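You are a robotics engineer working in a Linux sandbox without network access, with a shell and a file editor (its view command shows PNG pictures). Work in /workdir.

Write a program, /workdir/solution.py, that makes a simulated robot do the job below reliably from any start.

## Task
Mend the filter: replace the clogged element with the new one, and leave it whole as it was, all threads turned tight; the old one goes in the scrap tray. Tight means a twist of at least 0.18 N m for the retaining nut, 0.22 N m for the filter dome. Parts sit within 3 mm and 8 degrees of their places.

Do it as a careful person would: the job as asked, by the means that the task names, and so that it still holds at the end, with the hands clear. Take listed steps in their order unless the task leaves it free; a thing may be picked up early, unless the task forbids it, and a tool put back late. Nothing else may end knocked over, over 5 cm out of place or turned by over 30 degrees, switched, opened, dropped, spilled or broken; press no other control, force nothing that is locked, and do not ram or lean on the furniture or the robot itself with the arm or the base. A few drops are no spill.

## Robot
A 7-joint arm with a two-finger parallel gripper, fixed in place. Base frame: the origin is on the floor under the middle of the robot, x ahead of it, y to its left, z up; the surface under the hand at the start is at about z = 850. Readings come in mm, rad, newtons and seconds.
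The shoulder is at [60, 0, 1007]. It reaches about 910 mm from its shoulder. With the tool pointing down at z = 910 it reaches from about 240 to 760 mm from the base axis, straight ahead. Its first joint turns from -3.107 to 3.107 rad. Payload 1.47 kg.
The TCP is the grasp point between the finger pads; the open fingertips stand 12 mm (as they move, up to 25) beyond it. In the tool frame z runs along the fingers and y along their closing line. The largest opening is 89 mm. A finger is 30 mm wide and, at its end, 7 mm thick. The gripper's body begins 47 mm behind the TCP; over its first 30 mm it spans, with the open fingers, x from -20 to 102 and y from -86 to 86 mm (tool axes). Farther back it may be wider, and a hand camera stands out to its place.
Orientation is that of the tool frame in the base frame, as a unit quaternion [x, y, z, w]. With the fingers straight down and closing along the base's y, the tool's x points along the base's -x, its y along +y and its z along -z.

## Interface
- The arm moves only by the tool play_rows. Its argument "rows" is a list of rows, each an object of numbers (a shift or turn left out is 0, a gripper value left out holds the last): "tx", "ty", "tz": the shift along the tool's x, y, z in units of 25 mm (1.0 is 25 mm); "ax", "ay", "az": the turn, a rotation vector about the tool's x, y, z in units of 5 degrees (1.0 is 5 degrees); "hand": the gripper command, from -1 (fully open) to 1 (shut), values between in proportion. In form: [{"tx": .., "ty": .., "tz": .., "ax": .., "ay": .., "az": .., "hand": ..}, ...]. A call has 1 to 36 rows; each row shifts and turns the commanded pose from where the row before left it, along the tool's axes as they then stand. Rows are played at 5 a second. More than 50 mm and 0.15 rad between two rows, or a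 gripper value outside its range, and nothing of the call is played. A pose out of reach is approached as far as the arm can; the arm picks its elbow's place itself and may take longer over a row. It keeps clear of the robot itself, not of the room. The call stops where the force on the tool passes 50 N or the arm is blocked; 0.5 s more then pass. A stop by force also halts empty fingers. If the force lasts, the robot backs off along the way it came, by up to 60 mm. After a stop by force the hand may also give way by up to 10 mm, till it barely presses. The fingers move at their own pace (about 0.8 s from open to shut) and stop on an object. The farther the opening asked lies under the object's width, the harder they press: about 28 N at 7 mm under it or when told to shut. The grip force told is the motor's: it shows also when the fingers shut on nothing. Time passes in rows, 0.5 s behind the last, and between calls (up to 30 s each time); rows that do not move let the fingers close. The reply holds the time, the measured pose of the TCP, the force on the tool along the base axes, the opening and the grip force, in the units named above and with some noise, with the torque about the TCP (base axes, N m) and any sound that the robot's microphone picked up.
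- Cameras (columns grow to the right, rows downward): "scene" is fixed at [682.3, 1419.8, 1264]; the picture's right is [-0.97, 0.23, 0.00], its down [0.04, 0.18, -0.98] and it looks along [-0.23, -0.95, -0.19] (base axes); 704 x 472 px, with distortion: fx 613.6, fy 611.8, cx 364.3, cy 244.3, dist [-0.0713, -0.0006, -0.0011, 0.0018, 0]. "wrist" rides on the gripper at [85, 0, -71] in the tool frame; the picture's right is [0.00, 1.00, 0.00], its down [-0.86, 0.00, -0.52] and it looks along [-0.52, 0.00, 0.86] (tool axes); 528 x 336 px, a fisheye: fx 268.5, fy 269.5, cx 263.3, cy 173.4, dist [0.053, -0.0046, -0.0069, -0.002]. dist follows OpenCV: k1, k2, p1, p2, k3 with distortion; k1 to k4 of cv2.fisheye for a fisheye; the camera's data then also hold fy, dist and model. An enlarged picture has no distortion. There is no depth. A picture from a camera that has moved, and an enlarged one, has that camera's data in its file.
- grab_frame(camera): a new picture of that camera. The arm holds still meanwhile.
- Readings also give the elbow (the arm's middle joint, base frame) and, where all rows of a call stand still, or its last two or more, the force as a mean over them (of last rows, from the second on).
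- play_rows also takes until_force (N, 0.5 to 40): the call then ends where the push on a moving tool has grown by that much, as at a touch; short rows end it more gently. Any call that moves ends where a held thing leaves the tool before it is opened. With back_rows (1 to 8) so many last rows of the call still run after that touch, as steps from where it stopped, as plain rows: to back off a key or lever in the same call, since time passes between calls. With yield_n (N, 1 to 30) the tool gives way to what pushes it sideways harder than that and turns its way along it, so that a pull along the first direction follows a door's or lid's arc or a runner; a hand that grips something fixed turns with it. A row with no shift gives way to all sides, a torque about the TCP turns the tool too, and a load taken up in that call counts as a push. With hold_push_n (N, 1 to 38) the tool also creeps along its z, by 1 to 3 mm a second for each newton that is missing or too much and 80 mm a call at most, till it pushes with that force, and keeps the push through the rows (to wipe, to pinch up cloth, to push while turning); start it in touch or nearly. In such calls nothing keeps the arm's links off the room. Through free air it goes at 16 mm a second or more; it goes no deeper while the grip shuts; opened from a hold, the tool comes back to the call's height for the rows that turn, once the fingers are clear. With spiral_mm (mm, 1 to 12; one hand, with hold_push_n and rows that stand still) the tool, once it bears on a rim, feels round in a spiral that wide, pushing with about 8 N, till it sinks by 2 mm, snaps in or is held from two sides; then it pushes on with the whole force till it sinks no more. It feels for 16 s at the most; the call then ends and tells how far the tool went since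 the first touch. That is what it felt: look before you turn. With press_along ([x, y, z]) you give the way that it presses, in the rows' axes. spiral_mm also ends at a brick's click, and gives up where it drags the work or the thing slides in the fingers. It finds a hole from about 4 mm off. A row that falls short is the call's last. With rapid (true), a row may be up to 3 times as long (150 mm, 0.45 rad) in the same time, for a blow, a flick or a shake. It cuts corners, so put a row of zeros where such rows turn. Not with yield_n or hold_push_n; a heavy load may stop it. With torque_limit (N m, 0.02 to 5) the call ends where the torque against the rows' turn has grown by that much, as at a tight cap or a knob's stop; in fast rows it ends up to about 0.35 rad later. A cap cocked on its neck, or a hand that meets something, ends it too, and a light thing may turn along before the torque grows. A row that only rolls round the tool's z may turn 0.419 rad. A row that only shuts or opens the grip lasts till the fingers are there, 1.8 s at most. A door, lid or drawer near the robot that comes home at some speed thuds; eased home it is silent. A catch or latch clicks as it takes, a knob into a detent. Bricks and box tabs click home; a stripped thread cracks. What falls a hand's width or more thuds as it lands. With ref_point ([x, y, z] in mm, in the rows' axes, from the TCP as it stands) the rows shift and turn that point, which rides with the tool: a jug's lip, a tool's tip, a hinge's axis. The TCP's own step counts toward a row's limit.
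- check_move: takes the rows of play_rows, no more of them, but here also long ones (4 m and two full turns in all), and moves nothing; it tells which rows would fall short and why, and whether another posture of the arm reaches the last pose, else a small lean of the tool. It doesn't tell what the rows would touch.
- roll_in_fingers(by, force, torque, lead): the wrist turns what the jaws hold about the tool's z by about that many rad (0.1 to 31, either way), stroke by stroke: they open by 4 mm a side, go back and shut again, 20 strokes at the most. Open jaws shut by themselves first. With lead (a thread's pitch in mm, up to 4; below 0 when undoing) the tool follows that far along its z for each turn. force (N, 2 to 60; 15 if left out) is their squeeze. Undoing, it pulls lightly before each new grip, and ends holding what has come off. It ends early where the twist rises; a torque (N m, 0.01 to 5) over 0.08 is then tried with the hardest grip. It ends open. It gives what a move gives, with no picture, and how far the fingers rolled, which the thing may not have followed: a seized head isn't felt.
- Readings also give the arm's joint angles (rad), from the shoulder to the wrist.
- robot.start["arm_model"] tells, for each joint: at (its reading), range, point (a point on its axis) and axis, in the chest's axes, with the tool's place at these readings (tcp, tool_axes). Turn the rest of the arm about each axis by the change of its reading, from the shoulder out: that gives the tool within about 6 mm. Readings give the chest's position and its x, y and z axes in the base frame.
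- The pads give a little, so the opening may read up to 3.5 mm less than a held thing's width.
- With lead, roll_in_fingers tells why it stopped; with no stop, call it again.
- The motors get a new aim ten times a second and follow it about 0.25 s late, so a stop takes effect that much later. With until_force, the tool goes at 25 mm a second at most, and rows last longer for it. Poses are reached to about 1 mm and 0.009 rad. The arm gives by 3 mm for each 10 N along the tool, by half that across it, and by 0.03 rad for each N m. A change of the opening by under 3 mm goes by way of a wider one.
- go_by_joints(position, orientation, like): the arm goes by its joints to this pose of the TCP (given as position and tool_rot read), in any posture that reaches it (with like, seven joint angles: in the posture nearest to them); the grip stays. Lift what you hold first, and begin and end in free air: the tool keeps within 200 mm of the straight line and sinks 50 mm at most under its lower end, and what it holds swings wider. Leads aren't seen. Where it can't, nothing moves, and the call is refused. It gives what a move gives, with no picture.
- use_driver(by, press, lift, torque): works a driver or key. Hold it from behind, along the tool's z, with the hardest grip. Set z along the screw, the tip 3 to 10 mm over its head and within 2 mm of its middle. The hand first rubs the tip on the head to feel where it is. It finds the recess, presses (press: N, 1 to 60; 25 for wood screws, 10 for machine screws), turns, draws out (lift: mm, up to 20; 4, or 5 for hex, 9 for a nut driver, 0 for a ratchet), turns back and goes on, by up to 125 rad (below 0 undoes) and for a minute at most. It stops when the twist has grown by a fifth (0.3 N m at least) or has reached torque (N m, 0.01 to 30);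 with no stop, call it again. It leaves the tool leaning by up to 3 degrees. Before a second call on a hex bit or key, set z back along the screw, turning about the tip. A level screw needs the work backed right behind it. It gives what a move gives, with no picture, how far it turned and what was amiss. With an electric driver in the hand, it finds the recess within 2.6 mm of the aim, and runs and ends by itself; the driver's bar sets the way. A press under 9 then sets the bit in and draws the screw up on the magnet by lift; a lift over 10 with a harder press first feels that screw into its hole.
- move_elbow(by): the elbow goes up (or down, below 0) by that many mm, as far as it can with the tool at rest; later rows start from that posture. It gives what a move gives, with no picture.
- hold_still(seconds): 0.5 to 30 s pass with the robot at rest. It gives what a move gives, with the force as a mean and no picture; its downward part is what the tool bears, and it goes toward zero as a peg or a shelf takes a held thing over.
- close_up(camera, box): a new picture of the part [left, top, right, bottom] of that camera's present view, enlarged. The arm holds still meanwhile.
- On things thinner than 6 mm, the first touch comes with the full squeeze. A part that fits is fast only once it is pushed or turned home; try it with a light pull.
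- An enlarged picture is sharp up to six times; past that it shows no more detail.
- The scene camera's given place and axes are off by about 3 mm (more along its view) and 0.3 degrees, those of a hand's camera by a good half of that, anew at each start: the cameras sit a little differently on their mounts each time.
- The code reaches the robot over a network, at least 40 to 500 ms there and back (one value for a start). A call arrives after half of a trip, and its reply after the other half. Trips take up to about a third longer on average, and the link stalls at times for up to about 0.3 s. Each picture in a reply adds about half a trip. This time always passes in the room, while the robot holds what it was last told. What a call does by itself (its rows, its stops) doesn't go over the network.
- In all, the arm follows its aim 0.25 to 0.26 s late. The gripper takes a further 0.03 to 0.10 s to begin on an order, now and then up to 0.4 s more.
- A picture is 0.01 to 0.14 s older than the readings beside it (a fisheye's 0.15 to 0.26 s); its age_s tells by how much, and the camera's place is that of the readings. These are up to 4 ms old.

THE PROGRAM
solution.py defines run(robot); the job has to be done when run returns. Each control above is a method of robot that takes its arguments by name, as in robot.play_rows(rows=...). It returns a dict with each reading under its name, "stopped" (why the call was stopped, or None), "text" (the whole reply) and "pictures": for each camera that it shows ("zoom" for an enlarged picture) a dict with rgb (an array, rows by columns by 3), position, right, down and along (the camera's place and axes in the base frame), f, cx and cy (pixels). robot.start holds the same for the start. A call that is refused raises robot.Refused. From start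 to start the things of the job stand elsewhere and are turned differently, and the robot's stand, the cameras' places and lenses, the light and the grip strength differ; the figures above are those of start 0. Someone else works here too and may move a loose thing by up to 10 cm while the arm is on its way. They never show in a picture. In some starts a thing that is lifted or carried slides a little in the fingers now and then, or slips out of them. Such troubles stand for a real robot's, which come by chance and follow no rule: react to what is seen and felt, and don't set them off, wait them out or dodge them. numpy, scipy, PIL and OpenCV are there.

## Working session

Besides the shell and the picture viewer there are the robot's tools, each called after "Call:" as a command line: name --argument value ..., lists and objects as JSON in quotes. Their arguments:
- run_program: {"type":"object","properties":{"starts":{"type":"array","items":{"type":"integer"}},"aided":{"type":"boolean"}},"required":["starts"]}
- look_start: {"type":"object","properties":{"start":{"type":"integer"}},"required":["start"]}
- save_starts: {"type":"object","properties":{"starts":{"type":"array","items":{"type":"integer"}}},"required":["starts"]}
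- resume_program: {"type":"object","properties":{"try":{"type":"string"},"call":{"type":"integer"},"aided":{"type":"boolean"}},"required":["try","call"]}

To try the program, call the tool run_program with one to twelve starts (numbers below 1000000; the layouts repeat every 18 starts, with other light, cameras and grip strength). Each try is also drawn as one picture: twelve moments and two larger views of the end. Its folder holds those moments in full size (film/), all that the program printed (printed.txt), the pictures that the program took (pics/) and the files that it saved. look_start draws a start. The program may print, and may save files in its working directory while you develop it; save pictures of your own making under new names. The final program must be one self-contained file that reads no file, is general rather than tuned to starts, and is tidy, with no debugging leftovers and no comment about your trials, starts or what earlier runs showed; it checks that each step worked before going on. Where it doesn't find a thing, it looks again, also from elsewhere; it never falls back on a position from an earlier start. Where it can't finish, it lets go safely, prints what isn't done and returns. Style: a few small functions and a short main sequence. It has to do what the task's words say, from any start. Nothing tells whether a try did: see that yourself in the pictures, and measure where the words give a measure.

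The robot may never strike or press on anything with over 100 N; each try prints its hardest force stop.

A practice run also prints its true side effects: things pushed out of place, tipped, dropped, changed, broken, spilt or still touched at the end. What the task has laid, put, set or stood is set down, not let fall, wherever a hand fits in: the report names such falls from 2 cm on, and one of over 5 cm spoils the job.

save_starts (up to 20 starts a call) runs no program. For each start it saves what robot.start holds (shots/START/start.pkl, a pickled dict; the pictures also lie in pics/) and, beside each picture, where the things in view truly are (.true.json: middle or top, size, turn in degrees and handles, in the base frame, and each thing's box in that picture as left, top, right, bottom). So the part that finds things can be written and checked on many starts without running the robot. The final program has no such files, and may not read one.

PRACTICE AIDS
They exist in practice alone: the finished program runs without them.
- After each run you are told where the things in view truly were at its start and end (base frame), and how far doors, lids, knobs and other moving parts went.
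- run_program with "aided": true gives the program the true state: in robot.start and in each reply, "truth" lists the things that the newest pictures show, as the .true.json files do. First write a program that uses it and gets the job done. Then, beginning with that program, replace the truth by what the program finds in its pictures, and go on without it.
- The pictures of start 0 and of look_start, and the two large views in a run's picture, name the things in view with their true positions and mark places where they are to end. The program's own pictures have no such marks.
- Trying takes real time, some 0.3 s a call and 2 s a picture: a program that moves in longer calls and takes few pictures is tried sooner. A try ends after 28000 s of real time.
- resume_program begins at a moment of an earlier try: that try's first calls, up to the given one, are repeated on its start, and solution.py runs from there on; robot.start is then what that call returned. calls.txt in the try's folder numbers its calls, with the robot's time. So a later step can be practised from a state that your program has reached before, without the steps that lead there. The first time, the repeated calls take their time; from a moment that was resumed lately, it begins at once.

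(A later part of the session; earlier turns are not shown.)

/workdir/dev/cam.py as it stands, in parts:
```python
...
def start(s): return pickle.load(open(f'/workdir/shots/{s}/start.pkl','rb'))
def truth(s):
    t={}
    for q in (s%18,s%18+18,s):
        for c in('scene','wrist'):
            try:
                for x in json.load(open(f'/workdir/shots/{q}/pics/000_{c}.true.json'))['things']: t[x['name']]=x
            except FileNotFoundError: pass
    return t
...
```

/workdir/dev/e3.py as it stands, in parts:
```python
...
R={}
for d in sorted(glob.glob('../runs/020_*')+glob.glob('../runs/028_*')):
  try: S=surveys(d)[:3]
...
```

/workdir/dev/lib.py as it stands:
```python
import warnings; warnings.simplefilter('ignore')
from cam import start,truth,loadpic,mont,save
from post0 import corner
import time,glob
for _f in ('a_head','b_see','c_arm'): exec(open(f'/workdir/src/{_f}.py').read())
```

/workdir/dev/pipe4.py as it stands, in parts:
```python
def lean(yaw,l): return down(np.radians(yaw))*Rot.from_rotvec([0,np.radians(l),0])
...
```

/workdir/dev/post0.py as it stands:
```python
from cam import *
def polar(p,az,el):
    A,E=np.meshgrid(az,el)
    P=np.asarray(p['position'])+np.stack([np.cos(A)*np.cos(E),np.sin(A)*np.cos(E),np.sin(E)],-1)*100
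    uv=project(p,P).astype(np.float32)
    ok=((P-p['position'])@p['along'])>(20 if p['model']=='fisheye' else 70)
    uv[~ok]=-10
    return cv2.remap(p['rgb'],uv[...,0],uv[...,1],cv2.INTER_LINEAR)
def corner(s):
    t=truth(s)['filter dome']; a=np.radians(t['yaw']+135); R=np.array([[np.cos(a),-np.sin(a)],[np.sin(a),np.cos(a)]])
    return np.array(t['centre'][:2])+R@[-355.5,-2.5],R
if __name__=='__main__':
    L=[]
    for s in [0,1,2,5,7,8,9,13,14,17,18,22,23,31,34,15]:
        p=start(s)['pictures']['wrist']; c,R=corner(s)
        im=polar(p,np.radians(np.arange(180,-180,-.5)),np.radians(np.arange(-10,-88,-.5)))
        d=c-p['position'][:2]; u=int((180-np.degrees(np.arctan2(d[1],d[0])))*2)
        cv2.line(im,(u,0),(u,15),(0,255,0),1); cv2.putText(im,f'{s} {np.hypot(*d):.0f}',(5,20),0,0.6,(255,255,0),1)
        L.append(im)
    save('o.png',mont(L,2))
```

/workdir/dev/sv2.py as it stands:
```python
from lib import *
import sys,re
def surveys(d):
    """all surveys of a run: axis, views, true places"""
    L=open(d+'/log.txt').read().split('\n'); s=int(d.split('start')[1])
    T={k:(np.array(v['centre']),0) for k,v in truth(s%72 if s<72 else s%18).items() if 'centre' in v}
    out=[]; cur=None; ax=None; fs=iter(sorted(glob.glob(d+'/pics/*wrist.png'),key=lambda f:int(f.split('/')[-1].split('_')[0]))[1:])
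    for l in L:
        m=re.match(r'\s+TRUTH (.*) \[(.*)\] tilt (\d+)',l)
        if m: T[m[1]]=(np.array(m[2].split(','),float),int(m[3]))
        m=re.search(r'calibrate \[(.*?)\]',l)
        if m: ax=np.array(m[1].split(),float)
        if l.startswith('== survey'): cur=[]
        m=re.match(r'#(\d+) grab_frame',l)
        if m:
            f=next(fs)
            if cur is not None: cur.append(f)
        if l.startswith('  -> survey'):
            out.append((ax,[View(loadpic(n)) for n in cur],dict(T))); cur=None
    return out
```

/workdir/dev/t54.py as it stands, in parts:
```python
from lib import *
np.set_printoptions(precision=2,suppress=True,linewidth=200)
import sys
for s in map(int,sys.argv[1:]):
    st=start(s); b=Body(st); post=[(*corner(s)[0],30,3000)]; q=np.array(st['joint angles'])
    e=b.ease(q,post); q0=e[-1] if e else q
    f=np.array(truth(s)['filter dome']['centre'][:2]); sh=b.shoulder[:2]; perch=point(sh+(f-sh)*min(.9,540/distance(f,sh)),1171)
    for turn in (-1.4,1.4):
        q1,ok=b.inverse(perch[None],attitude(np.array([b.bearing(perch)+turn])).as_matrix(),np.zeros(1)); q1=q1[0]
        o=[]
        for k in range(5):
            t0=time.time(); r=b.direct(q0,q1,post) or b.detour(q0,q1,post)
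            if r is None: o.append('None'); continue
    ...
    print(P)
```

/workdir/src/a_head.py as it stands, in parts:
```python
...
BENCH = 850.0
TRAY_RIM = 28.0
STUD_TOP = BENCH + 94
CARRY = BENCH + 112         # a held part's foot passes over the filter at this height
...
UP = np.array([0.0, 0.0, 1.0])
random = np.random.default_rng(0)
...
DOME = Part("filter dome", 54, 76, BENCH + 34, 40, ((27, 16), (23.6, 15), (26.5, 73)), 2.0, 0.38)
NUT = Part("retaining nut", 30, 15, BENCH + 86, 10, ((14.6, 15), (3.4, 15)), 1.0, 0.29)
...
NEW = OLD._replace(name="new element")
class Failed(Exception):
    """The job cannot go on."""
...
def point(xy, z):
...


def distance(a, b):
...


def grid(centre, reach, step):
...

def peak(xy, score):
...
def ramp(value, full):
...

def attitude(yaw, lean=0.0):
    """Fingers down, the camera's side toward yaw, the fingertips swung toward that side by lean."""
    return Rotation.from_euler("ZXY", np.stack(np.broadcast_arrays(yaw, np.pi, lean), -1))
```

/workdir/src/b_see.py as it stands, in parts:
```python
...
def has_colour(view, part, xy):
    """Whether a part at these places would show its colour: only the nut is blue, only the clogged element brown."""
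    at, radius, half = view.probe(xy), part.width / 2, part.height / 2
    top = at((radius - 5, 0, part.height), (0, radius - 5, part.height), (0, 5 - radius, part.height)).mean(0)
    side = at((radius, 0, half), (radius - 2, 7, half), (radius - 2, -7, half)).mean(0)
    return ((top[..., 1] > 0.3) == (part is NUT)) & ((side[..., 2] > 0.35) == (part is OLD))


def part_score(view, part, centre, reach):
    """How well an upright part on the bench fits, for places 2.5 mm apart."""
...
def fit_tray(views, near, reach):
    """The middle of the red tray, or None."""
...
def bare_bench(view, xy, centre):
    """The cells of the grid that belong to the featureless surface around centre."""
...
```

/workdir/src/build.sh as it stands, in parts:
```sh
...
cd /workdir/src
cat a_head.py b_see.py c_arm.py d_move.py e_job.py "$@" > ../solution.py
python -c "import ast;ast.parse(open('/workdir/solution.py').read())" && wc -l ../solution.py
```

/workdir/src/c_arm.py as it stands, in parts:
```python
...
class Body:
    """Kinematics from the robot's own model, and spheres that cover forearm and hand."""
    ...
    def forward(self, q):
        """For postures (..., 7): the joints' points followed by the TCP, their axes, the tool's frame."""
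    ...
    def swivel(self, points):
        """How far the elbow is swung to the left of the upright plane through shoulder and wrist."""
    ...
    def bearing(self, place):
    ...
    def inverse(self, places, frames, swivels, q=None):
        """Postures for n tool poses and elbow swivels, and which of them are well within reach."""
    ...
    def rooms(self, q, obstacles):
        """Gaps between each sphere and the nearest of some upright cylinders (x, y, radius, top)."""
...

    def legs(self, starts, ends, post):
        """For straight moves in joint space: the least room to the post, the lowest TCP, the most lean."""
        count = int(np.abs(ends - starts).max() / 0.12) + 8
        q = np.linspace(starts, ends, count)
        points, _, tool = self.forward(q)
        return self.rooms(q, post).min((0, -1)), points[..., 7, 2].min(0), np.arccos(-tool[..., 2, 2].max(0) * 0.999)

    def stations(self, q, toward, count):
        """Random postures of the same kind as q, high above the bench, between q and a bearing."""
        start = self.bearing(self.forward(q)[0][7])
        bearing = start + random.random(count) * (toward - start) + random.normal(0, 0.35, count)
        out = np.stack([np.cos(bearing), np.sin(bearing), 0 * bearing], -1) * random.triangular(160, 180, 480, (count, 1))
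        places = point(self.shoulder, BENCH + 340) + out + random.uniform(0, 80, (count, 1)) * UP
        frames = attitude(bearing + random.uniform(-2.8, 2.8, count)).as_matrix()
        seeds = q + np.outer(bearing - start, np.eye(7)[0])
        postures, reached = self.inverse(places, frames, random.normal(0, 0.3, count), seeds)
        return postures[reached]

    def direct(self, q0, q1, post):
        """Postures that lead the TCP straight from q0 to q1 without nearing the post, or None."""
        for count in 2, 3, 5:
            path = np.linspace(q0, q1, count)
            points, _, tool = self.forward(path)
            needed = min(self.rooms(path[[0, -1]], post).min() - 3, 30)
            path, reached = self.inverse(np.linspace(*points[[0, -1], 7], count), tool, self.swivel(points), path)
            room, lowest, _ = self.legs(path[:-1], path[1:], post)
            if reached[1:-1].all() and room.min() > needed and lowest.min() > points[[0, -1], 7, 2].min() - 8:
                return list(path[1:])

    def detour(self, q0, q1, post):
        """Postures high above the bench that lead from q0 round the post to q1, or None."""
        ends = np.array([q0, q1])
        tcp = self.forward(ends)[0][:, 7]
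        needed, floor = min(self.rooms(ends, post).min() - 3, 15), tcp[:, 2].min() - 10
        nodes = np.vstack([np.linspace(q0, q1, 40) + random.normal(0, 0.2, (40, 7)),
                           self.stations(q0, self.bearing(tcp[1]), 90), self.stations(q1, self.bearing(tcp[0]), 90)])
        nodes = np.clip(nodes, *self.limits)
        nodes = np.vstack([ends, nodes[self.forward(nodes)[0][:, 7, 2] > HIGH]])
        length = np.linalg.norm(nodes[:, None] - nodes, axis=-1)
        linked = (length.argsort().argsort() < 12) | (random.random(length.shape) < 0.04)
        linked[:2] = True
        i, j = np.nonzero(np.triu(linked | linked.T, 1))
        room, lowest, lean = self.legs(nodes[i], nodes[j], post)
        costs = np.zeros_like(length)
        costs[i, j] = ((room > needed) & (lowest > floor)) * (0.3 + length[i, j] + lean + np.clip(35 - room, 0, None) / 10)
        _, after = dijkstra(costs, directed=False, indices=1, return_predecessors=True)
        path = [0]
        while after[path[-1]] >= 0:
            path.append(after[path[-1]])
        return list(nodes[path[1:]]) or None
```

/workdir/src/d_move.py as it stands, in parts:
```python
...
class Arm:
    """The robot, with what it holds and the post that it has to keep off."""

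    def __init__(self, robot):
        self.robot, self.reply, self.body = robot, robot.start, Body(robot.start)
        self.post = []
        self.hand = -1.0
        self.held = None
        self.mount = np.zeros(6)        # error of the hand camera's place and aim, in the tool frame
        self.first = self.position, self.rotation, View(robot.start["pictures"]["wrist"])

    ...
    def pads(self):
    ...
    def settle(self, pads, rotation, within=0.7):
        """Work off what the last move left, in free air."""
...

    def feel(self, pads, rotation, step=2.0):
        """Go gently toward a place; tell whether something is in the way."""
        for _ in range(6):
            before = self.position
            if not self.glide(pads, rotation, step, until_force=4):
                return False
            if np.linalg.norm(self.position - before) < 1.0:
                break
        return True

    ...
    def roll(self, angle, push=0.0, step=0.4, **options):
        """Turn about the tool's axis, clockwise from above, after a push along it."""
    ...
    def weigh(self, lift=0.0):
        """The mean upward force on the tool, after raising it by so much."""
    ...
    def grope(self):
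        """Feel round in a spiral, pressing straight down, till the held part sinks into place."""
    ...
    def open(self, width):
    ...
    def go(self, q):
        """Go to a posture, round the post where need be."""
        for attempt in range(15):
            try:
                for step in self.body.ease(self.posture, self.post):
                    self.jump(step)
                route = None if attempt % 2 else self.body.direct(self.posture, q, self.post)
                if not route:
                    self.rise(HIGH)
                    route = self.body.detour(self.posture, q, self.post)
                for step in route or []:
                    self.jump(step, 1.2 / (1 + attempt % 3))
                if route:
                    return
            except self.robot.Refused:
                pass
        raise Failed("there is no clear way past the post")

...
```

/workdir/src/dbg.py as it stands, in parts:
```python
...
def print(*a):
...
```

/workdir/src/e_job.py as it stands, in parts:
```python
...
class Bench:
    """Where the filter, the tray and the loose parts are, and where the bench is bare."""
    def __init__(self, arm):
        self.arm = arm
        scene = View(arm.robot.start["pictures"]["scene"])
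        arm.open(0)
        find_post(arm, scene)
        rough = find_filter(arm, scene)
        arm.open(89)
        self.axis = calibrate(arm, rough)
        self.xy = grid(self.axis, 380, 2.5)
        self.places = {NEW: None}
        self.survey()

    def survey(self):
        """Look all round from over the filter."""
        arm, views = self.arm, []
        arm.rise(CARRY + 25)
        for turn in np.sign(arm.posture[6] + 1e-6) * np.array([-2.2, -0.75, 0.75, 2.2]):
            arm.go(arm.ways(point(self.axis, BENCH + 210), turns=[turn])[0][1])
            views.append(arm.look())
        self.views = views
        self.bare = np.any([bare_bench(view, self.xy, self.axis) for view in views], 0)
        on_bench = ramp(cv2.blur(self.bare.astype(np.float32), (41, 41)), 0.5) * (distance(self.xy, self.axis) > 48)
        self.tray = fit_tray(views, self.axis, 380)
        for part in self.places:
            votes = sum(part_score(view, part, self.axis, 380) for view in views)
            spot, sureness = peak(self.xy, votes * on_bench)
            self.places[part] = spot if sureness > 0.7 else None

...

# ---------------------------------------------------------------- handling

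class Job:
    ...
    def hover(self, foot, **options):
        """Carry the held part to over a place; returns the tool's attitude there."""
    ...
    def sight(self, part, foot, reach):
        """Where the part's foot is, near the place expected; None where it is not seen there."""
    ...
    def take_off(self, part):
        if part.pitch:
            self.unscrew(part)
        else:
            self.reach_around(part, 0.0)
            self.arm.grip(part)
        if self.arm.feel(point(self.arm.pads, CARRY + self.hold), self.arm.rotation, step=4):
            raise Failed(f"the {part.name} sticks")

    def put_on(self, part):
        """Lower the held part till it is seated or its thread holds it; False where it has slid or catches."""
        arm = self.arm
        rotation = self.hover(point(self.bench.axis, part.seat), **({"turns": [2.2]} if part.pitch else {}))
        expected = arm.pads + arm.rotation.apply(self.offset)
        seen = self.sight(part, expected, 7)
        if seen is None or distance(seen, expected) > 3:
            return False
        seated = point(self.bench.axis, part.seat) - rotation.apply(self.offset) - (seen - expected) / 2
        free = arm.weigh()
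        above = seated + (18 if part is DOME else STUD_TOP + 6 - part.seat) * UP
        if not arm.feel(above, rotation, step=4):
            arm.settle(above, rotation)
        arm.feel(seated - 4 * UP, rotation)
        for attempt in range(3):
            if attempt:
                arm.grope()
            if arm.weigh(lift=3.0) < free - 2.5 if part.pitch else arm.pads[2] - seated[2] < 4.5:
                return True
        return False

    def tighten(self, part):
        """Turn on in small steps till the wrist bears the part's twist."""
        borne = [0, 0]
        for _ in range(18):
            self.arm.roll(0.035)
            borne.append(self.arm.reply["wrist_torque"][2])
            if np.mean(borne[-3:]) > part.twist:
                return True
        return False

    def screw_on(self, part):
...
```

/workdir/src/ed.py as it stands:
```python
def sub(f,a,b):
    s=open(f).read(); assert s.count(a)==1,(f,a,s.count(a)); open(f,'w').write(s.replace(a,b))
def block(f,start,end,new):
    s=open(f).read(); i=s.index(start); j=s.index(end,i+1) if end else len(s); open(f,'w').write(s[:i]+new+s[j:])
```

```bash
cd /workdir/src; cp -r . /tmp/src_028; cat > /tmp/e.py <<'E'
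from ed import *
sub('b_see.py','(top[..., 1] > 0.3)','(top[..., 1] > 0.18)')
# planner
block('c_arm.py','    def legs(self','    def stations','''    def legs(self, starts, ends, obstacles):
        """For straight moves in joint space: the least room, the lowest TCP, the most lean."""
        count = int(np.abs(ends - starts).max() / 0.12) + 8
        q = np.linspace(starts, ends, count)
        points, _, tool = self.forward(q)
        return self.rooms(q, obstacles).min((0, -1)), points[..., 7, 2].min(0), np.arccos(-tool[..., 2, 2].max(0) * 0.999)

''')
block('c_arm.py','    def direct(self','    def detour','''    def direct(self, q0, q1, *obstacles):
        """Postures that lead the TCP straight from q0 to q1 without nearing any group of obstacles, or None."""
        for count in 2, 3, 5:
            path = np.linspace(q0, q1, count)
            points, _, tool = self.forward(path)
            path, reached = self.inverse(np.linspace(*points[[0, -1], 7], count), tool, self.swivel(points), path)
            legs = [(self.legs(path[:-1], path[1:], group), self.rooms(path[[0, -1]], group).min()) for group in obstacles]
            if reached[1:-1].all() and all(room.min() > min(at_ends - 3, 30) and lowest.min() > points[[0, -1], 7, 2].min() - 8
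                                           for (room, lowest, _), at_ends in legs):
                return list(path[1:])

''')
sub('c_arm.py','''np.linspace(q0, q1, 40) + random.normal(0, 0.2, (40, 7)),''','''np.linspace(q0, q1, 90) + random.normal(0, [0.7] + [0.2] * 6, (90, 7)),''')
sub('c_arm.py','''random.normal(0, 0.35, count)
''','''random.normal(0, 0.45, count)
''')
E
python /tmp/e.py; cd ../dev; python t54.py 54 0 8 2>&1 | cut -c1-330
```

```text
54 -1.4 ['4 legs len 10.3 room 22 lean 1.9 (2s)', '5 legs len 9.4 room 16 lean 2.0 (1s)', '4 legs len 8.8 room 22 lean 1.9 (1s)', '4 legs len 7.8 room 22 lean 1.9 (1s)', '4 legs len 9.1 room 22 lean 2.0 (1s)']
54 1.4 ['4 legs len 11.5 room 22 lean 1.8 (1s)', '4 legs len 9.4 room 22 lean 2.0 (1s)', '4 legs len 8.8 room 22 lean 1.8 (0s)', '4 legs len 8.5 room 18 lean 1.9 (1s)', '5 legs len 9.6 room 22 lean 1.9 (0s)']
[[-0.75 -0.49  1.83  1.35 -2.68 -1.62  1.07]
 [ 1.8  -0.6   0.19  1.78  0.11  1.95 -0.21]
 [ 1.47 -0.88 -0.    2.02 -0.    2.   -0.75]
 [ 1.42 -0.79 -0.02  1.94 -0.02  1.98 -0.99]
 [ 0.86 -0.76 -0.16  1.96 -0.12  1.93 -2.33]
 [ 0.64  0.11  0.    1.32 -0.    1.71 -1.4 ]]
0 -1.4 ['1 legs len 3.3 room 21 lean 0.0 (0s)', '1 legs len 3.3 room 21 lean 0.0 (0s)', '1 legs len 3.3 room 21 lean 0.0 (0s)', '1 legs len 3.3 room 21 lean 0.0 (0s)', '1 legs len 3.3 room 21 lean 0.0 (0s)']
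0 1.4 ['1 legs len 0.7 room 21 lean 0.0 (0s)', '1 legs len 0.7 room 21 lean 0.0 (0s)', '1 legs len 0.7 room 21 lean 0.0 (0s)', '1 legs len 0.7 room 21 lean 0.0 (0s)', '1 legs len 0.7 room 21 lean 0.0 (0s)']
[[ 1.    0.15  0.04  1.15 -0.02  1.86 -1.92]
 [ 0.64  0.11  0.    1.32 -0.    1.71 -1.4 ]]
8 -1.4 ['2 legs len 3.5 room 25 lean 0.0 (4s)', '2 legs len 3.5 room 25 lean 0.0 (2s)', '2 legs len 3.6 room 25 lean 0.1 (1s)', '2 legs len 3.5 room 25 lean 0.0 (2s)', '2 legs len 3.5 room 25 lean 0.1 (3s)']
8 1.4 ['2 legs len 1.8 room 25 lean 0.0 (2s)', '2 legs len 1.7 room 25 lean 0.1 (2s)', '2 legs len 1.7 room 25 lean 0.0 (1s)', '2 legs len 1.7 room 25 lean 0.0 (1s)', '2 legs len 1.7 room 25 lean 0.0 (2s)']
[[ 1.16 -0.51  0.23  1.9   0.11  1.74 -1.77]
 [ 1.14 -0.47 -0.07  1.57 -0.04  2.03 -1.33]
 [ 0.82  0.29  0.    1.08 -0.    1.77 -1.4 ]]Traceback (most recent call last):
  File "/tmp/e.py", line 1, in <module>
    from ed import *
ModuleNotFoundError: No module named 'ed'
```

```bash
cd /workdir/src; PYTHONPATH=. python /tmp/e.py; cd ../dev; cat > t54b.py <<'E'
from lib import *
np.set_printoptions(precision=2,suppress=True,linewidth=200)
s=54
st=start(s); b=Body(st); post=[(*corner(s)[0],30,3000)]
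R=attitude(np.radians(-172)); R=Rotation.from_rotvec([0.11,0.10,0])*R
print(R.apply([0,0,1]))
q0,ok=b.inverse(np.array([[12.4,413.5,1158.4]]),R.as_matrix()[None],np.array([0.04]),np.array([[-1.4,-0.3,2.9,1.3,-2.9,-1.6,1.49]])); q0=q0[0]; print(q0,ok,b.rooms(q0,post).min())
f=np.array(truth(s)['filter dome']['centre'][:2]); sh=b.shoulder[:2]; perch=point(sh+(f-sh)*min(.9,540/distance(f,sh)),1171)
for turn in (-1.4,1.4):
    q1,ok=b.inverse(perch[None],attitude(np.array([b.bearing(perch)+turn])).as_matrix(),np.zeros(1)); q1=q1[0]
    o=[]
    for k in range(8):
        t0=time.time(); r=b.direct(q0,q1,post) or b.detour(q0,q1,post)
        if r is None: o.append('None'); continue
        P=np.array([q0]+r); room,low,lean=b.legs(P[:-1],P[1:],post)
        o.append('%d legs len %.1f room %.0f lean %.1f (%.0fs)'%(len(r),np.linalg.norm(np.diff(P,axis=0),axis=1).sum(),room.min(),lean.max(),time.time()-t0))
    print(s,turn,o)
print(P); print(b.forward(P)[0][:,7])
E
python t54b.py;  python t54.py 54 8 2>&1 | cut -c1-330 | grep legs
```

```text
[-0.1   0.11 -0.99]
[-1.45 -0.32  2.99  1.06 -2.99 -1.62  1.48] [False] 15.192489339805789
54 -1.4 ['4 legs len 9.6 room 15 lean 1.9 (6s)', '4 legs len 9.0 room 15 lean 1.8 (3s)', '5 legs len 9.4 room 15 lean 1.9 (1s)', '4 legs len 10.6 room 15 lean 2.0 (5s)', '4 legs len 9.2 room 15 lean 2.0 (2s)', '4 legs len 12.2 room 15 lean 1.9 (8s)', '4 legs len 10.3 room 15 lean 1.9 (1s)', '4 legs len 9.0 room 15 lean 1.9 (12s)']
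54 1.4 ['5 legs len 9.3 room 15 lean 1.8 (8s)', '4 legs len 10.4 room 15 lean 2.0 (1s)', '4 legs len 9.6 room 15 lean 1.9 (2s)', '4 legs len 11.0 room 15 lean 1.9 (2s)', '4 legs len 9.6 room 15 lean 1.9 (1s)', '4 legs len 10.5 room 15 lean 1.9 (1s)', '5 legs len 10.5 room 15 lean 1.9 (2s)', '4 legs len 9.9 room 15 lean 2.0 (1s)']
[[-1.45 -0.32  2.99  1.06 -2.99 -1.62  1.48]
 [ 1.42 -0.34  0.26  1.3   0.23  1.32 -1.28]
 [ 1.56 -0.82  0.2   1.94  0.16  2.01 -1.54]
 [ 0.75 -0.82  0.01  1.94  0.01  2.03 -0.91]
 [ 0.64  0.11  0.    1.32 -0.    1.71 -1.4 ]]
[[  25.29  421.68 1158.15]
 [ -72.79  415.32 1450.1 ]
 [ -34.43  165.69 1212.4 ]
 [ 180.76  118.8  1218.93]
 [ 451.5   292.5  1171.  ]]
54 -1.4 ['4 legs len 8.3 room 22 lean 1.9 (2s)', '4 legs len 8.3 room 22 lean 1.9 (2s)', '4 legs len 8.0 room 22 lean 1.9 (1s)', '4 legs len 8.4 room 22 lean 2.0 (2s)', '5 legs len 8.4 room 22 lean 1.9 (3s)']
54 1.4 ['4 legs len 8.1 room 17 lean 2.0 (1s)', '4 legs len 8.6 room 20 lean 1.9 (1s)', '3 legs len 8.9 room 22 lean 1.9 (4s)', '4 legs len 8.3 room 22 lean 1.9 (1s)', '4 legs len 9.6 room 22 lean 1.9 (5s)']
8 -1.4 ['2 legs len 3.6 room 25 lean 0.1 (10s)', '2 legs len 3.6 room 25 lean 0.0 (4s)', '2 legs len 3.5 room 25 lean 0.0 (3s)', '2 legs len 3.5 room 25 lean 0.1 (3s)', '2 legs len 3.5 room 25 lean 0.0 (5s)']
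8 1.4 ['2 legs len 1.5 room 25 lean 0.0 (4s)', '2 legs len 1.9 room 25 lean 0.0 (2s)', '2 legs len 1.5 room 25 lean 0.0 (3s)', '2 legs len 1.8 room 25 lean 0.1 (2s)', '2 legs len 1.6 room 25 lean 0.0 (3s)']
```

```bash
cd /workdir/runs; for f in 019_start9 020_start2 028_start1; do grep -B7 -A3 "slipped" $f/log.txt | cut -c1-250; echo; done; python - <<'E'
import json
print(json.load(open('/workdir/shots/3/pics/000_scene.true.json')))
E
```

```text
  -> free_spot [326.43 257.72]
#129 go_b0  t264.3 [326.5, 257.9, 988.0] y179 l[ 0 -4] F[0.0, -0.1, -0.4] T-0.02 o30.7 g28.0 j7 -2.35 sw 0.00 room 140 
      TRUTH retaining nut [326.0, 258.0, 968.0] tilt 0
#130 grab_frame
== set_down retaining nut
#131 play21 {'until_force': 4} t268.8 [326.5, 257.5, 912.1] y179 l[4 2] F[-0.1, 0.1, 0.1] T0.0 o0.0 g20.4 j7 -2.36 sw 0.00 room 140 stopped in row 17: the held thing left the tool; the commanded pose is now the measured one
      TRUTH retaining nut [334.0, 264.0, 857.0] tilt 0
the retaining nut slipped out
#132 play1  t270.4 [326.6, 257.6, 912.1] y179 l[4 2] F[0.13, 0.12, -0.1] T-0.01 o53.6 g0.0 j7 -2.36 sw 0.00 room 140 
== fetch retaining nut
== survey

  -> unscrew retaining nut None
#132 play4 {'until_force': 4} t273.9 [565.3, 326.4, 988.2] y176 l[ 2 -6] F[-1.0, 0.7, -0.4] T0.01 o30.7 g28.0 j7 -2.30 sw -0.38 room 164 
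== park retaining nut
== free_spot
  -> free_spot [507.79 430.09]
#133 go_b0  t277.8 [507.5, 429.2, 986.6] y89 l[ 1 -4] F[0.1, -0.4, -1.1] T0.02 o0.0 g16.6 j7 -0.61 sw -0.34 room 92 heard: thud; stopped: the held thing left the tool; the commanded pose is now the measured one
      TRUTH retaining nut [531.0, 407.0, 857.0] tilt 0
the retaining nut slipped out
#134 play1  t279.0 [507.8, 429.0, 987.1] y89 l[ 1 -4] F[0.16, -0.05, 0.3] T0.04 o54.1 g0.0 j7 -0.61 sw -0.34 room 93 
== fetch retaining nut
== survey

  -> put_on retaining nut False
== park retaining nut
== free_spot
  -> free_spot [492.78 445.19]
#354 play3  t796.5 [494.5, 325.2, 987.7] y164 l[-6 -1] F[-0.5, 0.3, -0.2] T0.0 o30.7 g27.7 j7 -2.21 sw -0.02 room 137 
#355 go_b0  t799.1 [492.8, 444.8, 987.8] y158 l[2 2] F[0.2, -0.3, 0.7] T0.02 o0.0 g20.1 j7 -1.95 sw -0.03 room 96 heard: thud; stopped: the held thing left the tool; the commanded pose is now the measured one
      TRUTH retaining nut [512.0, 432.0, 857.0] tilt 0
the retaining nut slipped out
#356 play1  t801.1 [492.8, 444.8, 987.9] y158 l[2 2] F[-0.03, -0.13, -0.08] T0.0 o53.5 g0.0 j7 -1.95 sw -0.03 room 96 
== fetch retaining nut
== survey

{'time_s': 0.0, 'things': [{'name': 'new element', 'centre': [602.0, 435.0, 870.0], 'size': [32.0, 32.0, 40.0], 'yaw': 121.0, 'tilt': 0, 'foot_top_z': [850.0, 890.0], 'box': [283, 398, 312, 444]}, {'name': 'retaining nut', 'centre': [601.0, 290.0, 943.0], 'size': [30.0, 30.0, 15.0], 'yaw': -135.0, 'tilt': 0, 'foot_top_z': [936.0, 951.0], 'box': [239, 311, 263, 330]}, {'name': 'filter dome', 'centre': [601.0, 290.0, 922.0], 'size': [57.0, 57.0, 76.0], 'yaw': -135.0, 'tilt': 0, 'foot_top_z': [884.0, 960.0], 'box': [230, 302, 276, 372]}, {'name': 'clogged element', 'centre': [601.0, 290.0, 916.0], 'size': [32.0, 32.0,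 40.0], 'yaw': -135.0, 'tilt': 0, 'foot_top_z': [896.0, 936.0], 'box': [239, 324, 265, 359]}, {'name': 'vac scrap', 'top': [477.0, 380.0, 854.0], 'size': [89.0, 114.0], 'yaw': 122.0}, {'name': 'leaflet', 'centre': [741.0, 140.0, 983.0], 'size': [300.0, 193.0, 265.0], 'yaw': -131.0, 'tilt': 0, 'foot_top_z': [850.0, 1115.0], 'box': [-5, 171, 231, 426]}, {'name': 'scrap tray', 'centre': [477.0, 380.0, 864.0], 'size': [95.0, 120.0, 28.0], 'yaw': 122.0, 'tilt': 0, 'foot_top_z': [850.0, 878.0], 'box': [316, 351, 420, 418]}]}
```

```bash
cd /workdir/src; cat > /tmp/e.py <<'E'
from ed import *
f='d_move.py'
sub(f,'''    """The robot, with what it holds and the post that it has to keep off."""''','''    """The robot, with what it holds, and the post and other tall things that it has to keep off."""''')
sub(f,'''        self.post = []
''','''        self.post, self.tall = [], []
''')
sub(f,'''def feel(self, pads, rotation, step=2.0):''','''def feel(self, pads, rotation, step=2.0, force=4):''')
sub(f,'''step, until_force=4):
                return False''','''step, until_force=force):
                return False''')
sub(f,'''self.body.direct(self.posture, q, self.post)''','''self.body.direct(self.posture, q, self.post, self.tall)''')
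sub(f,'for attempt in range(15):','for attempt in range(24):')
f='e_job.py'
block(f,'    def survey(self):','# ---------------------------------------------------------------- handling','''    def survey(self, again=True):
        """Look all round from over the filter; when looking again, from other sides and heights."""
        arm, views = self.arm, []
        arm.rise(CARRY + 25)
        shift, height = (random.uniform(-0.55, 0.55), random.uniform(190, 270)) if again else (0, 210)
        for turn in np.sign(arm.posture[6] + 1e-6) * np.array([-2.2, -0.75, 0.75, 2.2]):
            arm.go(arm.ways(point(self.axis, BENCH + height), turns=[turn + shift])[0][1])
            views.append(arm.look())
        self.bare = np.any([bare_bench(view, self.xy, self.axis) for view in views], 0)
        self.tray = fit_tray(views, self.axis, 380)
        on_bench = ramp(cv2.blur(self.bare.astype(np.float32), (41, 41)), 0.5) * (distance(self.xy, self.axis) > 48)
        for part in self.places:
            votes = sum(part_score(view, part, self.axis, 380) for view in views)
            spot, sureness = peak(self.xy, votes * on_bench)
            self.places[part] = spot if sureness > 0.45 else None
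        depth = gap_to(self.bare)
        self.covered = (depth > 22) & (depth < 130) & (distance(self.xy, self.axis) > 80)
        if self.tray is not None:
            self.covered &= distance(self.xy, self.tray) > 75
        cells = self.covered & (np.indices(depth.shape) % 6 == 0).all(0)
        arm.tall = [(*spot, 8, BENCH + min(2.6 * d, 240)) for spot, d in zip(self.xy[cells], depth[cells])]

    def things(self, other_than=None):
        """Upright cylinders (x, y, radius, top) over all that stands on the bench."""
        things = [(*self.axis, 45, BENCH + 40), (*self.axis, 20, BENCH + 102)] + self.arm.tall
        if self.tray is not None:
            things.append((*self.tray, 68, BENCH + TRAY_RIM))
        return things + [(*spot, part.width / 2, BENCH + part.height) for part, spot in self.places.items()
                         if spot is not None and part is not other_than]

    def free_spot(self, taken):
        """A bare place near the filter, away from other things and easy to reach."""
        shoulder = self.arm.body.shoulder[:2]
        merit = (1.5 * np.minimum(gap_to(~self.bare), 70) + np.minimum(gap_to(self.covered), 140)
                 - np.abs(distance(self.xy, self.axis) - 120) - 2 * np.clip(np.abs(distance(self.xy, shoulder) - 500) - 120, 0, None))
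        others = [spot for spot in [*self.places.values(), *taken] if spot is not None]
        merit += np.min([np.minimum(distance(self.xy, spot), 110) for spot in others] or [0], 0) * 1.5
        for post in self.arm.post:
            out = self.xy - shoulder
            share = np.clip(out @ (post[:2] - shoulder) / (out * out).sum(-1), 0, 1)
            merit += np.minimum(distance(shoulder + share[..., None] * out, post), 140)
        return peak(self.xy, merit * self.bare)[0]


''')
sub(f,'''        self.places = {NEW: None}
        self.survey()''','''        self.places = {NEW: None}
        self.survey(again=False)''')
sub('a_head.py','''def attitude(''','''def gap_to(cells):
    """How far each cell of a 2.5 mm grid is from the nearest of the given ones."""
    return cv2.distanceTransform((~cells).astype(np.uint8), cv2.DIST_L2, 3) * 2.5


def attitude(''')
sub(f,'''arm.rotation, step=4):
            raise Failed(f"the {part.name} sticks")''','''arm.rotation, step=4, force=12):
            raise Failed(f"the {part.name} sticks")''')
block(f,'    def put_on(self','    def tighten','''    def put_on(self, part):
        """Lower the held part till it is seated or its thread holds it; False where it has slid or catches."""
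        arm = self.arm
        if part.pitch and self.lean:
            return False
        rotation = self.hover(point(self.bench.axis, part.seat), **({"turns": [2.2]} if part.pitch else {}))
        expected = arm.pads + arm.rotation.apply(self.offset)
        seen = self.sight(part, expected, 7)
        if seen is None or distance(seen, expected) > 3:
            return False
        seated = point(self.bench.axis, part.seat) - rotation.apply(self.offset) - (seen - expected) / 2
        above = seated + (18 if part is DOME else STUD_TOP + 6 - part.seat) * UP
        entered = seated[2] + (9 if part.pitch else 4.5)
        for attempt in range(3):
            if not arm.feel(above, rotation, step=4):
                arm.settle(above, rotation)
            free = arm.weigh()
            arm.feel(seated - 4 * UP, rotation)
            if attempt or arm.pads[2] > entered:
                arm.grope()
            if arm.pads[2] < entered and not part.pitch:
                return True
            if arm.pads[2] < entered:
                arm.roll(np.pi / 2, push=1.5, step=0.25, torque_limit=0.2)
                if arm.weigh(lift=4.5) < free - 3:
                    return True
            if arm.feel(point(arm.pads, above[2]), arm.rotation, force=8):
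                return True
        return False

''')
E
PYTHONPATH=. python /tmp/e.py; grep -n "random.normal(0, 0.45" c_arm.py; cd ../dev; cat > fs.py <<'E'
from sv2 import *
np.set_printoptions(precision=0,suppress=True,linewidth=200)
for _f in ('d_move','e_job'): exec(open(f'/workdir/src/{_f}.py').read())
class A: 
    posture=np.zeros(7)
    def rise(s,z): pass
    def go(s,q): pass
    def ways(s,*a,**k): return [(0,0)]
    def look(s): return s.V.pop(0)
ims=[]
for d in sorted(glob.glob('../runs/028_*')+glob.glob('../runs/020_*')):
    s=int(d.split('start')[1])
    if s==54: continue
    ax,V,T=surveys(d)[0]
    a=A(); a.V=list(V); a.body=Body(start(s)); a.post=[(*corner(s)[0],30,3000)]
    b=Bench.__new__(Bench); b.arm=a; b.axis=ax; b.xy=grid(ax,380,2.5); b.places={NEW:None}; b.survey(False)
    L=truth(s)['leaflet']; y=np.radians(L['yaw']); n=np.array([-np.sin(y),np.cos(y)]); n*=np.sign(n@(ax-L['centre'][:2])); t=np.array([-n[1],n[0]])
    def dl(p):
        r=p-np.array(L['centre'][:2]); return np.hypot(max(r@n-96,0),max(abs(r@t)-150,0))
    o=[]
    for p in DOME,NUT:
        sp=b.free_spot([]); b.places[p]=sp; o.append('%s leaf %.0f ax %.0f tray %.0f new %.0f rad %.0f'%(sp,dl(sp),distance(sp,ax),distance(sp,b.tray),distance(sp,b.places[NEW]),distance(sp,(60,0))))
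    print(s,'filter-leaf %.0f'%dl(ax),len(a.tall),*o,'%.0f'%distance(b.places[DOME],b.places[NUT]),sep=' | ')
    im=np.dstack([b.bare*160,b.bare*160,b.bare*160+b.covered*200]).astype(np.uint8)
    for p,c in ((DOME,(255,255,0)),(NUT,(255,0,0)),(NEW,(0,255,0))): cv2.circle(im,tuple(((b.places[p]-b.xy[0,0])/2.5).astype(int)[::-1].tolist()),int(p.width/5),c,-1)
    P=np.array([np.array(L['centre'][:2])+i*96*n+j*150*t for i,j in ((1,1),(1,-1),(-1,-1),(-1,1))]); cv2.polylines(im,[((P-b.xy[0,0])/2.5).astype(np.int32)[:,::-1].copy()],True,(0,255,255))
    cv2.putText(im,str(s),(5,20),0,0.7,(255,255,255),2)
    ims.append(cv2.resize(im,(240,240)))
cv2.imwrite('/tmp/m.png',np.vstack([np.hstack(ims[i:i+4]) for i in range(0,16,4)]))
E
python fs.py
```

```text
92:        bearing = start + random.random(count) * (toward - start) + random.normal(0, 0.45, count)Traceback (most recent call last):
  File "/workdir/dev/fs.py", line 17, in <module>
    L=truth(s)['leaflet']; y=np.radians(L['yaw']); n=np.array([-np.sin(y),np.cos(y)]); n*=np.sign(n@(ax-L['centre'][:2])); t=np.array([-n[1],n[0]])
      ~~~~~~~~^^^^^^^^^^^
KeyError: 'leaflet'
```

View /tmp/m.png

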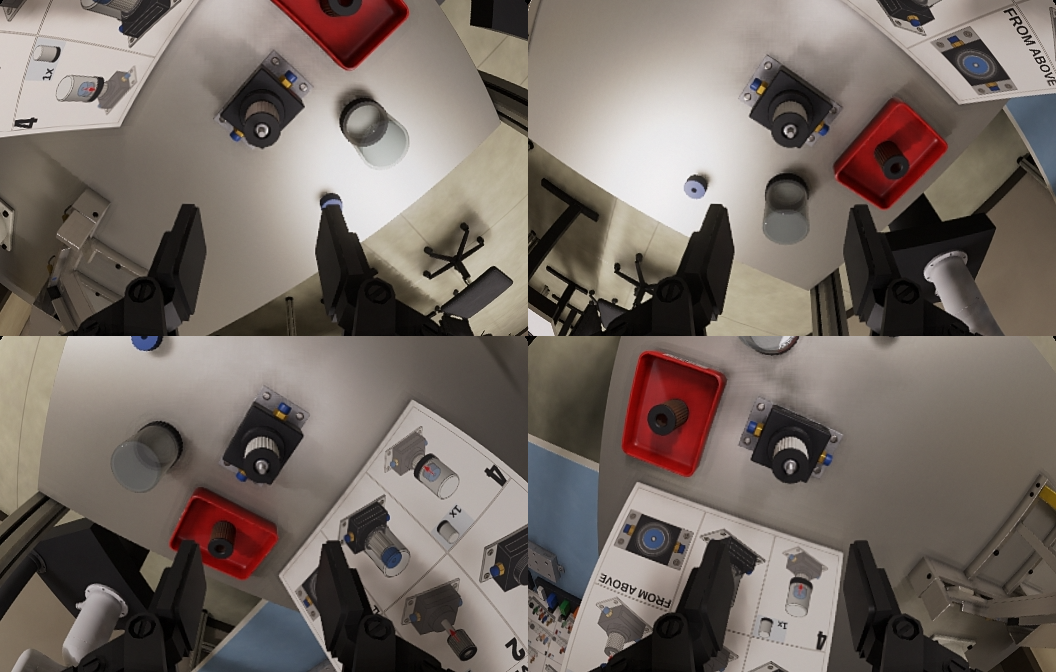

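```bash
cd /workdir/dev; python - <<'E'
s=open('fs.py').read()
s=s.replace("L=truth(s)['leaflet'];","L=truth(s).get('leaflet')\n    if L is None: c=T['leaflet'][0]; L={'centre':c,'yaw':90+np.degrees(np.arctan2(*(c[:2]-ax)[::-1]))}\n   ")
open('fs.py','w').write(s)
E
python fs.py
```

```text
0 | filter-leaf 121 | 786 | [344. 345.] leaf 225 ax 151 tray 146 new 136 rad 447 | [589. 397.] leaf 123 ax 120 tray 251 new 132 rad 662 | 251
14 | filter-leaf 156 | 755 | [418. 358.] leaf 166 ax 129 tray 265 new 308 rad 506 | [471. 175.] leaf 273 ax 120 tray 165 new 120 rad 446 | 190
2 | filter-leaf 125 | 726 | [450. 360.] leaf 242 ax 120 tray 147 new 192 rad 531 | [508. 430.] leaf 226 ax 120 tray 214 new 123 rad 621 | 91
5 | filter-leaf 80 | 878 | [419. 451.] leaf 171 ax 125 tray 136 new 179 rad 576 | [514. 421.] leaf 82 ax 131 tray 199 new 270 rad 619 | 100
7 | filter-leaf 157 | 764 | [485. 446.] leaf 232 ax 120 tray 236 new 113 rad 616 | [545. 241.] leaf 68 ax 99 tray 130 new 184 rad 542 | 214
1 | filter-leaf 126 | 780 | [398. 395.] leaf 246 ax 120 tray 181 new 185 rad 520 | [485. 443.] leaf 198 ax 118 tray 237 new 101 rad 614 | 100
10 | filter-leaf 131 | 774 | [405. 235.] leaf 142 ax 127 tray 170 new 313 rad 418 | [480. 425.] leaf 206 ax 101 tray 130 new 110 rad 598 | 204
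11 | filter-leaf 164 | 759 | [291. 361.] leaf 275 ax 120 tray 181 new 129 rad 428 | [509. 333.] leaf 136 ax 127 tray 253 new 110 rad 559 | 219
12 | filter-leaf 152 | 722 | [415. 325.] leaf 268 ax 120 tray 148 new 148 rad 481 | [577. 202.] leaf 66 ax 100 tray 127 new 195 rad 556 | 204
13 | filter-leaf 97 | 818 | [492. 350.] leaf 78 ax 119 tray 223 new 101 rad 556 | [329. 478.] leaf 280 ax 197 tray 146 new 109 rad 548 | 207
15 | filter-leaf 122 | 751 | [448. 351.] leaf 225 ax 120 tray 138 new 110 rad 523 | [563. 446.] leaf 206 ax 120 tray 241 new 109 rad 672 | 149
16 | filter-leaf 122 | 828 | [374. 331.] leaf 151 ax 131 tray 160 new 292 rad 457 | [379. 531.] leaf 240 ax 128 tray 66 new 107 rad 620 | 200
3 | filter-leaf 108 | 742 | [501. 205.] leaf 128 ax 131 tray 170 new 253 rad 486 | [526. 312.] leaf 179 ax 78 tray 76 new 146 rad 561 | 110
4 | filter-leaf 154 | 680 | [468. 172.] leaf 182 ax 128 tray 207 new 261 rad 443 | [570. 132.] leaf 76 ax 123 tray 263 new 219 rad 527 | 110
6 | filter-leaf 139 | 785 | [377. 429.] leaf 242 ax 122 tray 145 new 114 rad 533 | [337. 411.] leaf 256 ax 158 tray 145 new 150 rad 496 | 44
8 | filter-leaf 79 | 777 | [377. 332.] leaf 107 ax 130 tray 148 new 270 rad 459 | [432. 497.] leaf 133 ax 71 tray 91 new 116 rad 621 | 174
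```

View /tmp/m.png

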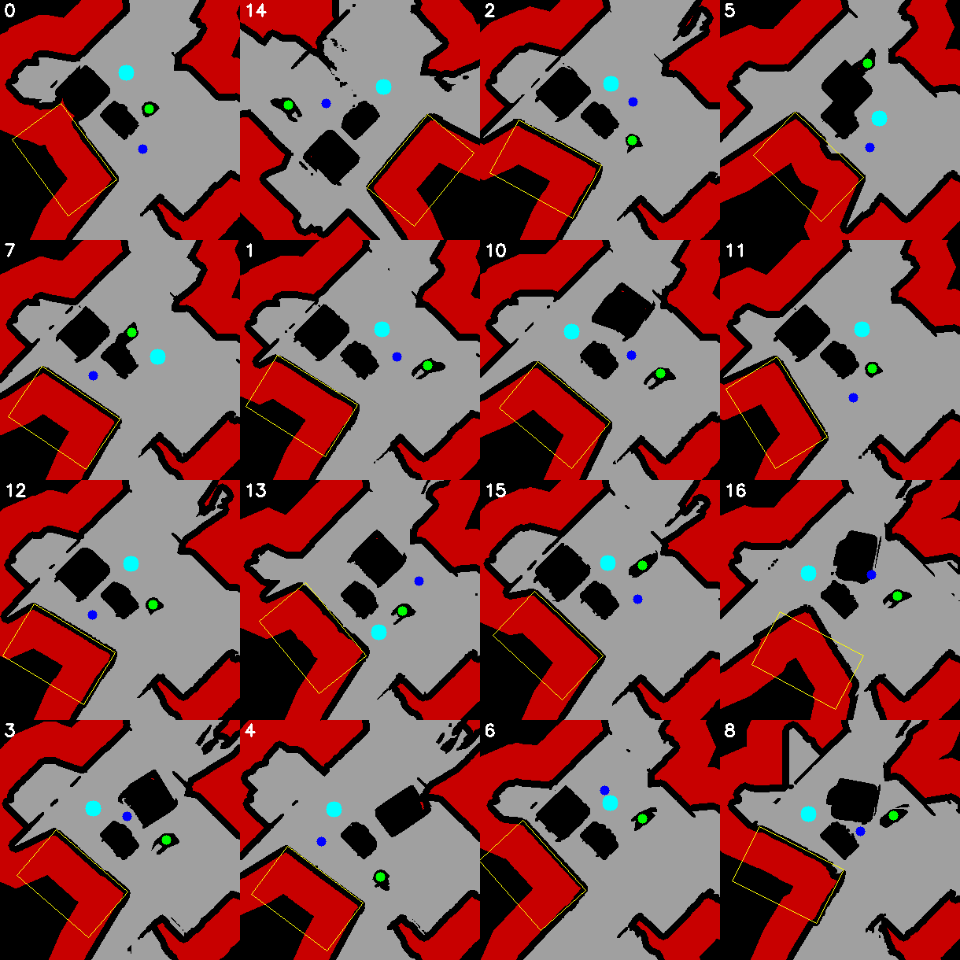

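```bash
cd /workdir/src; cat > /tmp/e.py <<'E'
from ed import *
f='e_job.py'
block(f,'    def free_spot(self','# ---------------------------------------------------------------- handling','''    def free_spot(self, taken):
        """A bare place near the filter, away from other things and easy to reach."""
        shoulder = self.arm.body.shoulder[:2]
        out = self.xy - shoulder
        reach = distance(self.xy, shoulder)
        wants = [(gap_to(~self.bare), 60, 12), (gap_to(self.covered), 140, 25), (reach, 380, 30), (-reach, -620, 30)]
        wants += [(distance(self.xy, spot), 110, 20) for spot in [*self.places.values(), *taken] if spot is not None]
        for post in self.arm.post:
            share = np.clip(out @ (post[:2] - shoulder) / reach ** 2, 0, 1)
            wants.append((distance(shoulder + share[..., None] * out, post), 130, 30))
        cost = sum((np.clip(wanted - gap, 0, None) / tolerance) ** 2 for gap, wanted, tolerance in wants)
        return peak(self.xy, -cost - distance(self.xy, self.axis) / 60)[0]


''')
E
PYTHONPATH=. python /tmp/e.py; cd ../dev; python fs.py
```

```text
0 | filter-leaf 121 | 786 | [352. 337.] leaf 215 ax 143 tray 136 new 134 rad 446 | [584. 390.] leaf 120 ax 111 tray 243 new 128 rad 653 | 238
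14 | filter-leaf 156 | 755 | [468. 193.] leaf 261 ax 105 tray 165 new 138 rad 451 | [426. 350.] leaf 167 ax 119 tray 255 new 299 rad 506 | 163
2 | filter-leaf 125 | 726 | [510. 408.] leaf 213 ax 99 tray 192 new 122 rad 607 | [428. 340.] leaf 252 ax 138 tray 136 new 221 rad 501 | 107
5 | filter-leaf 80 | 878 | [414. 438.] leaf 166 ax 113 tray 123 new 172 rad 564 | [507. 463.] leaf 116 ax 160 tray 212 new 267 rad 644 | 96
7 | filter-leaf 157 | 764 | [488. 436.] leaf 224 ax 110 tray 227 new 108 rad 611 | [580. 393.] leaf 124 ax 109 tray 238 new 175 rad 652 | 102
1 | filter-leaf 126 | 780 | [443. 410.] leaf 216 ax 100 tray 197 new 148 rad 561 | [363. 340.] leaf 246 ax 133 tray 136 new 250 rad 455 | 106
10 | filter-leaf 131 | 774 | [410. 243.] leaf 143 ax 118 tray 165 new 304 rad 426 | [480. 425.] leaf 206 ax 101 tray 130 new 110 rad 598 | 195
11 | filter-leaf 164 | 759 | [311. 358.] leaf 262 ax 103 tray 178 new 111 rad 438 | [501. 323.] leaf 132 ax 117 tray 241 new 110 rad 547 | 193
12 | filter-leaf 152 | 722 | [430. 322.] leaf 254 ax 105 tray 142 new 136 rad 491 | [445. 427.] leaf 295 ax 162 tray 246 new 105 rad 575 | 106
13 | filter-leaf 97 | 818 | [537. 410.] leaf 104 ax 190 tray 276 new 113 rad 629 | [324. 465.] leaf 274 ax 187 tray 133 new 108 rad 535 | 220
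15 | filter-leaf 122 | 751 | [421. 338.] leaf 237 ax 146 tray 136 new 127 rad 494 | [558. 431.] leaf 199 ax 105 tray 226 new 107 rad 659 | 166
16 | filter-leaf 122 | 828 | [374. 344.] leaf 156 ax 122 tray 148 new 280 rad 466 | [402. 251.] leaf 96 ax 189 tray 244 new 365 rad 424 | 97
3 | filter-leaf 108 | 742 | [508. 215.] leaf 129 ax 119 tray 161 new 241 rad 497 | [486. 140.] leaf 98 ax 189 tray 234 new 319 rad 448 | 78
4 | filter-leaf 154 | 680 | [476. 179.] leaf 181 ax 117 tray 199 new 250 rad 453 | [420. 267.] leaf 277 ax 146 tray 126 new 268 rad 448 | 103
6 | filter-leaf 139 | 785 | [369. 414.] leaf 236 ax 126 tray 133 new 131 rad 517 | [279. 446.] leaf 320 ax 221 tray 208 new 170 rad 497 | 96
8 | filter-leaf 79 | 777 | [374. 342.] leaf 114 ax 124 tray 138 new 260 rad 464 | [452. 532.] leaf 134 ax 100 tray 122 new 99 rad 661 | 205
```

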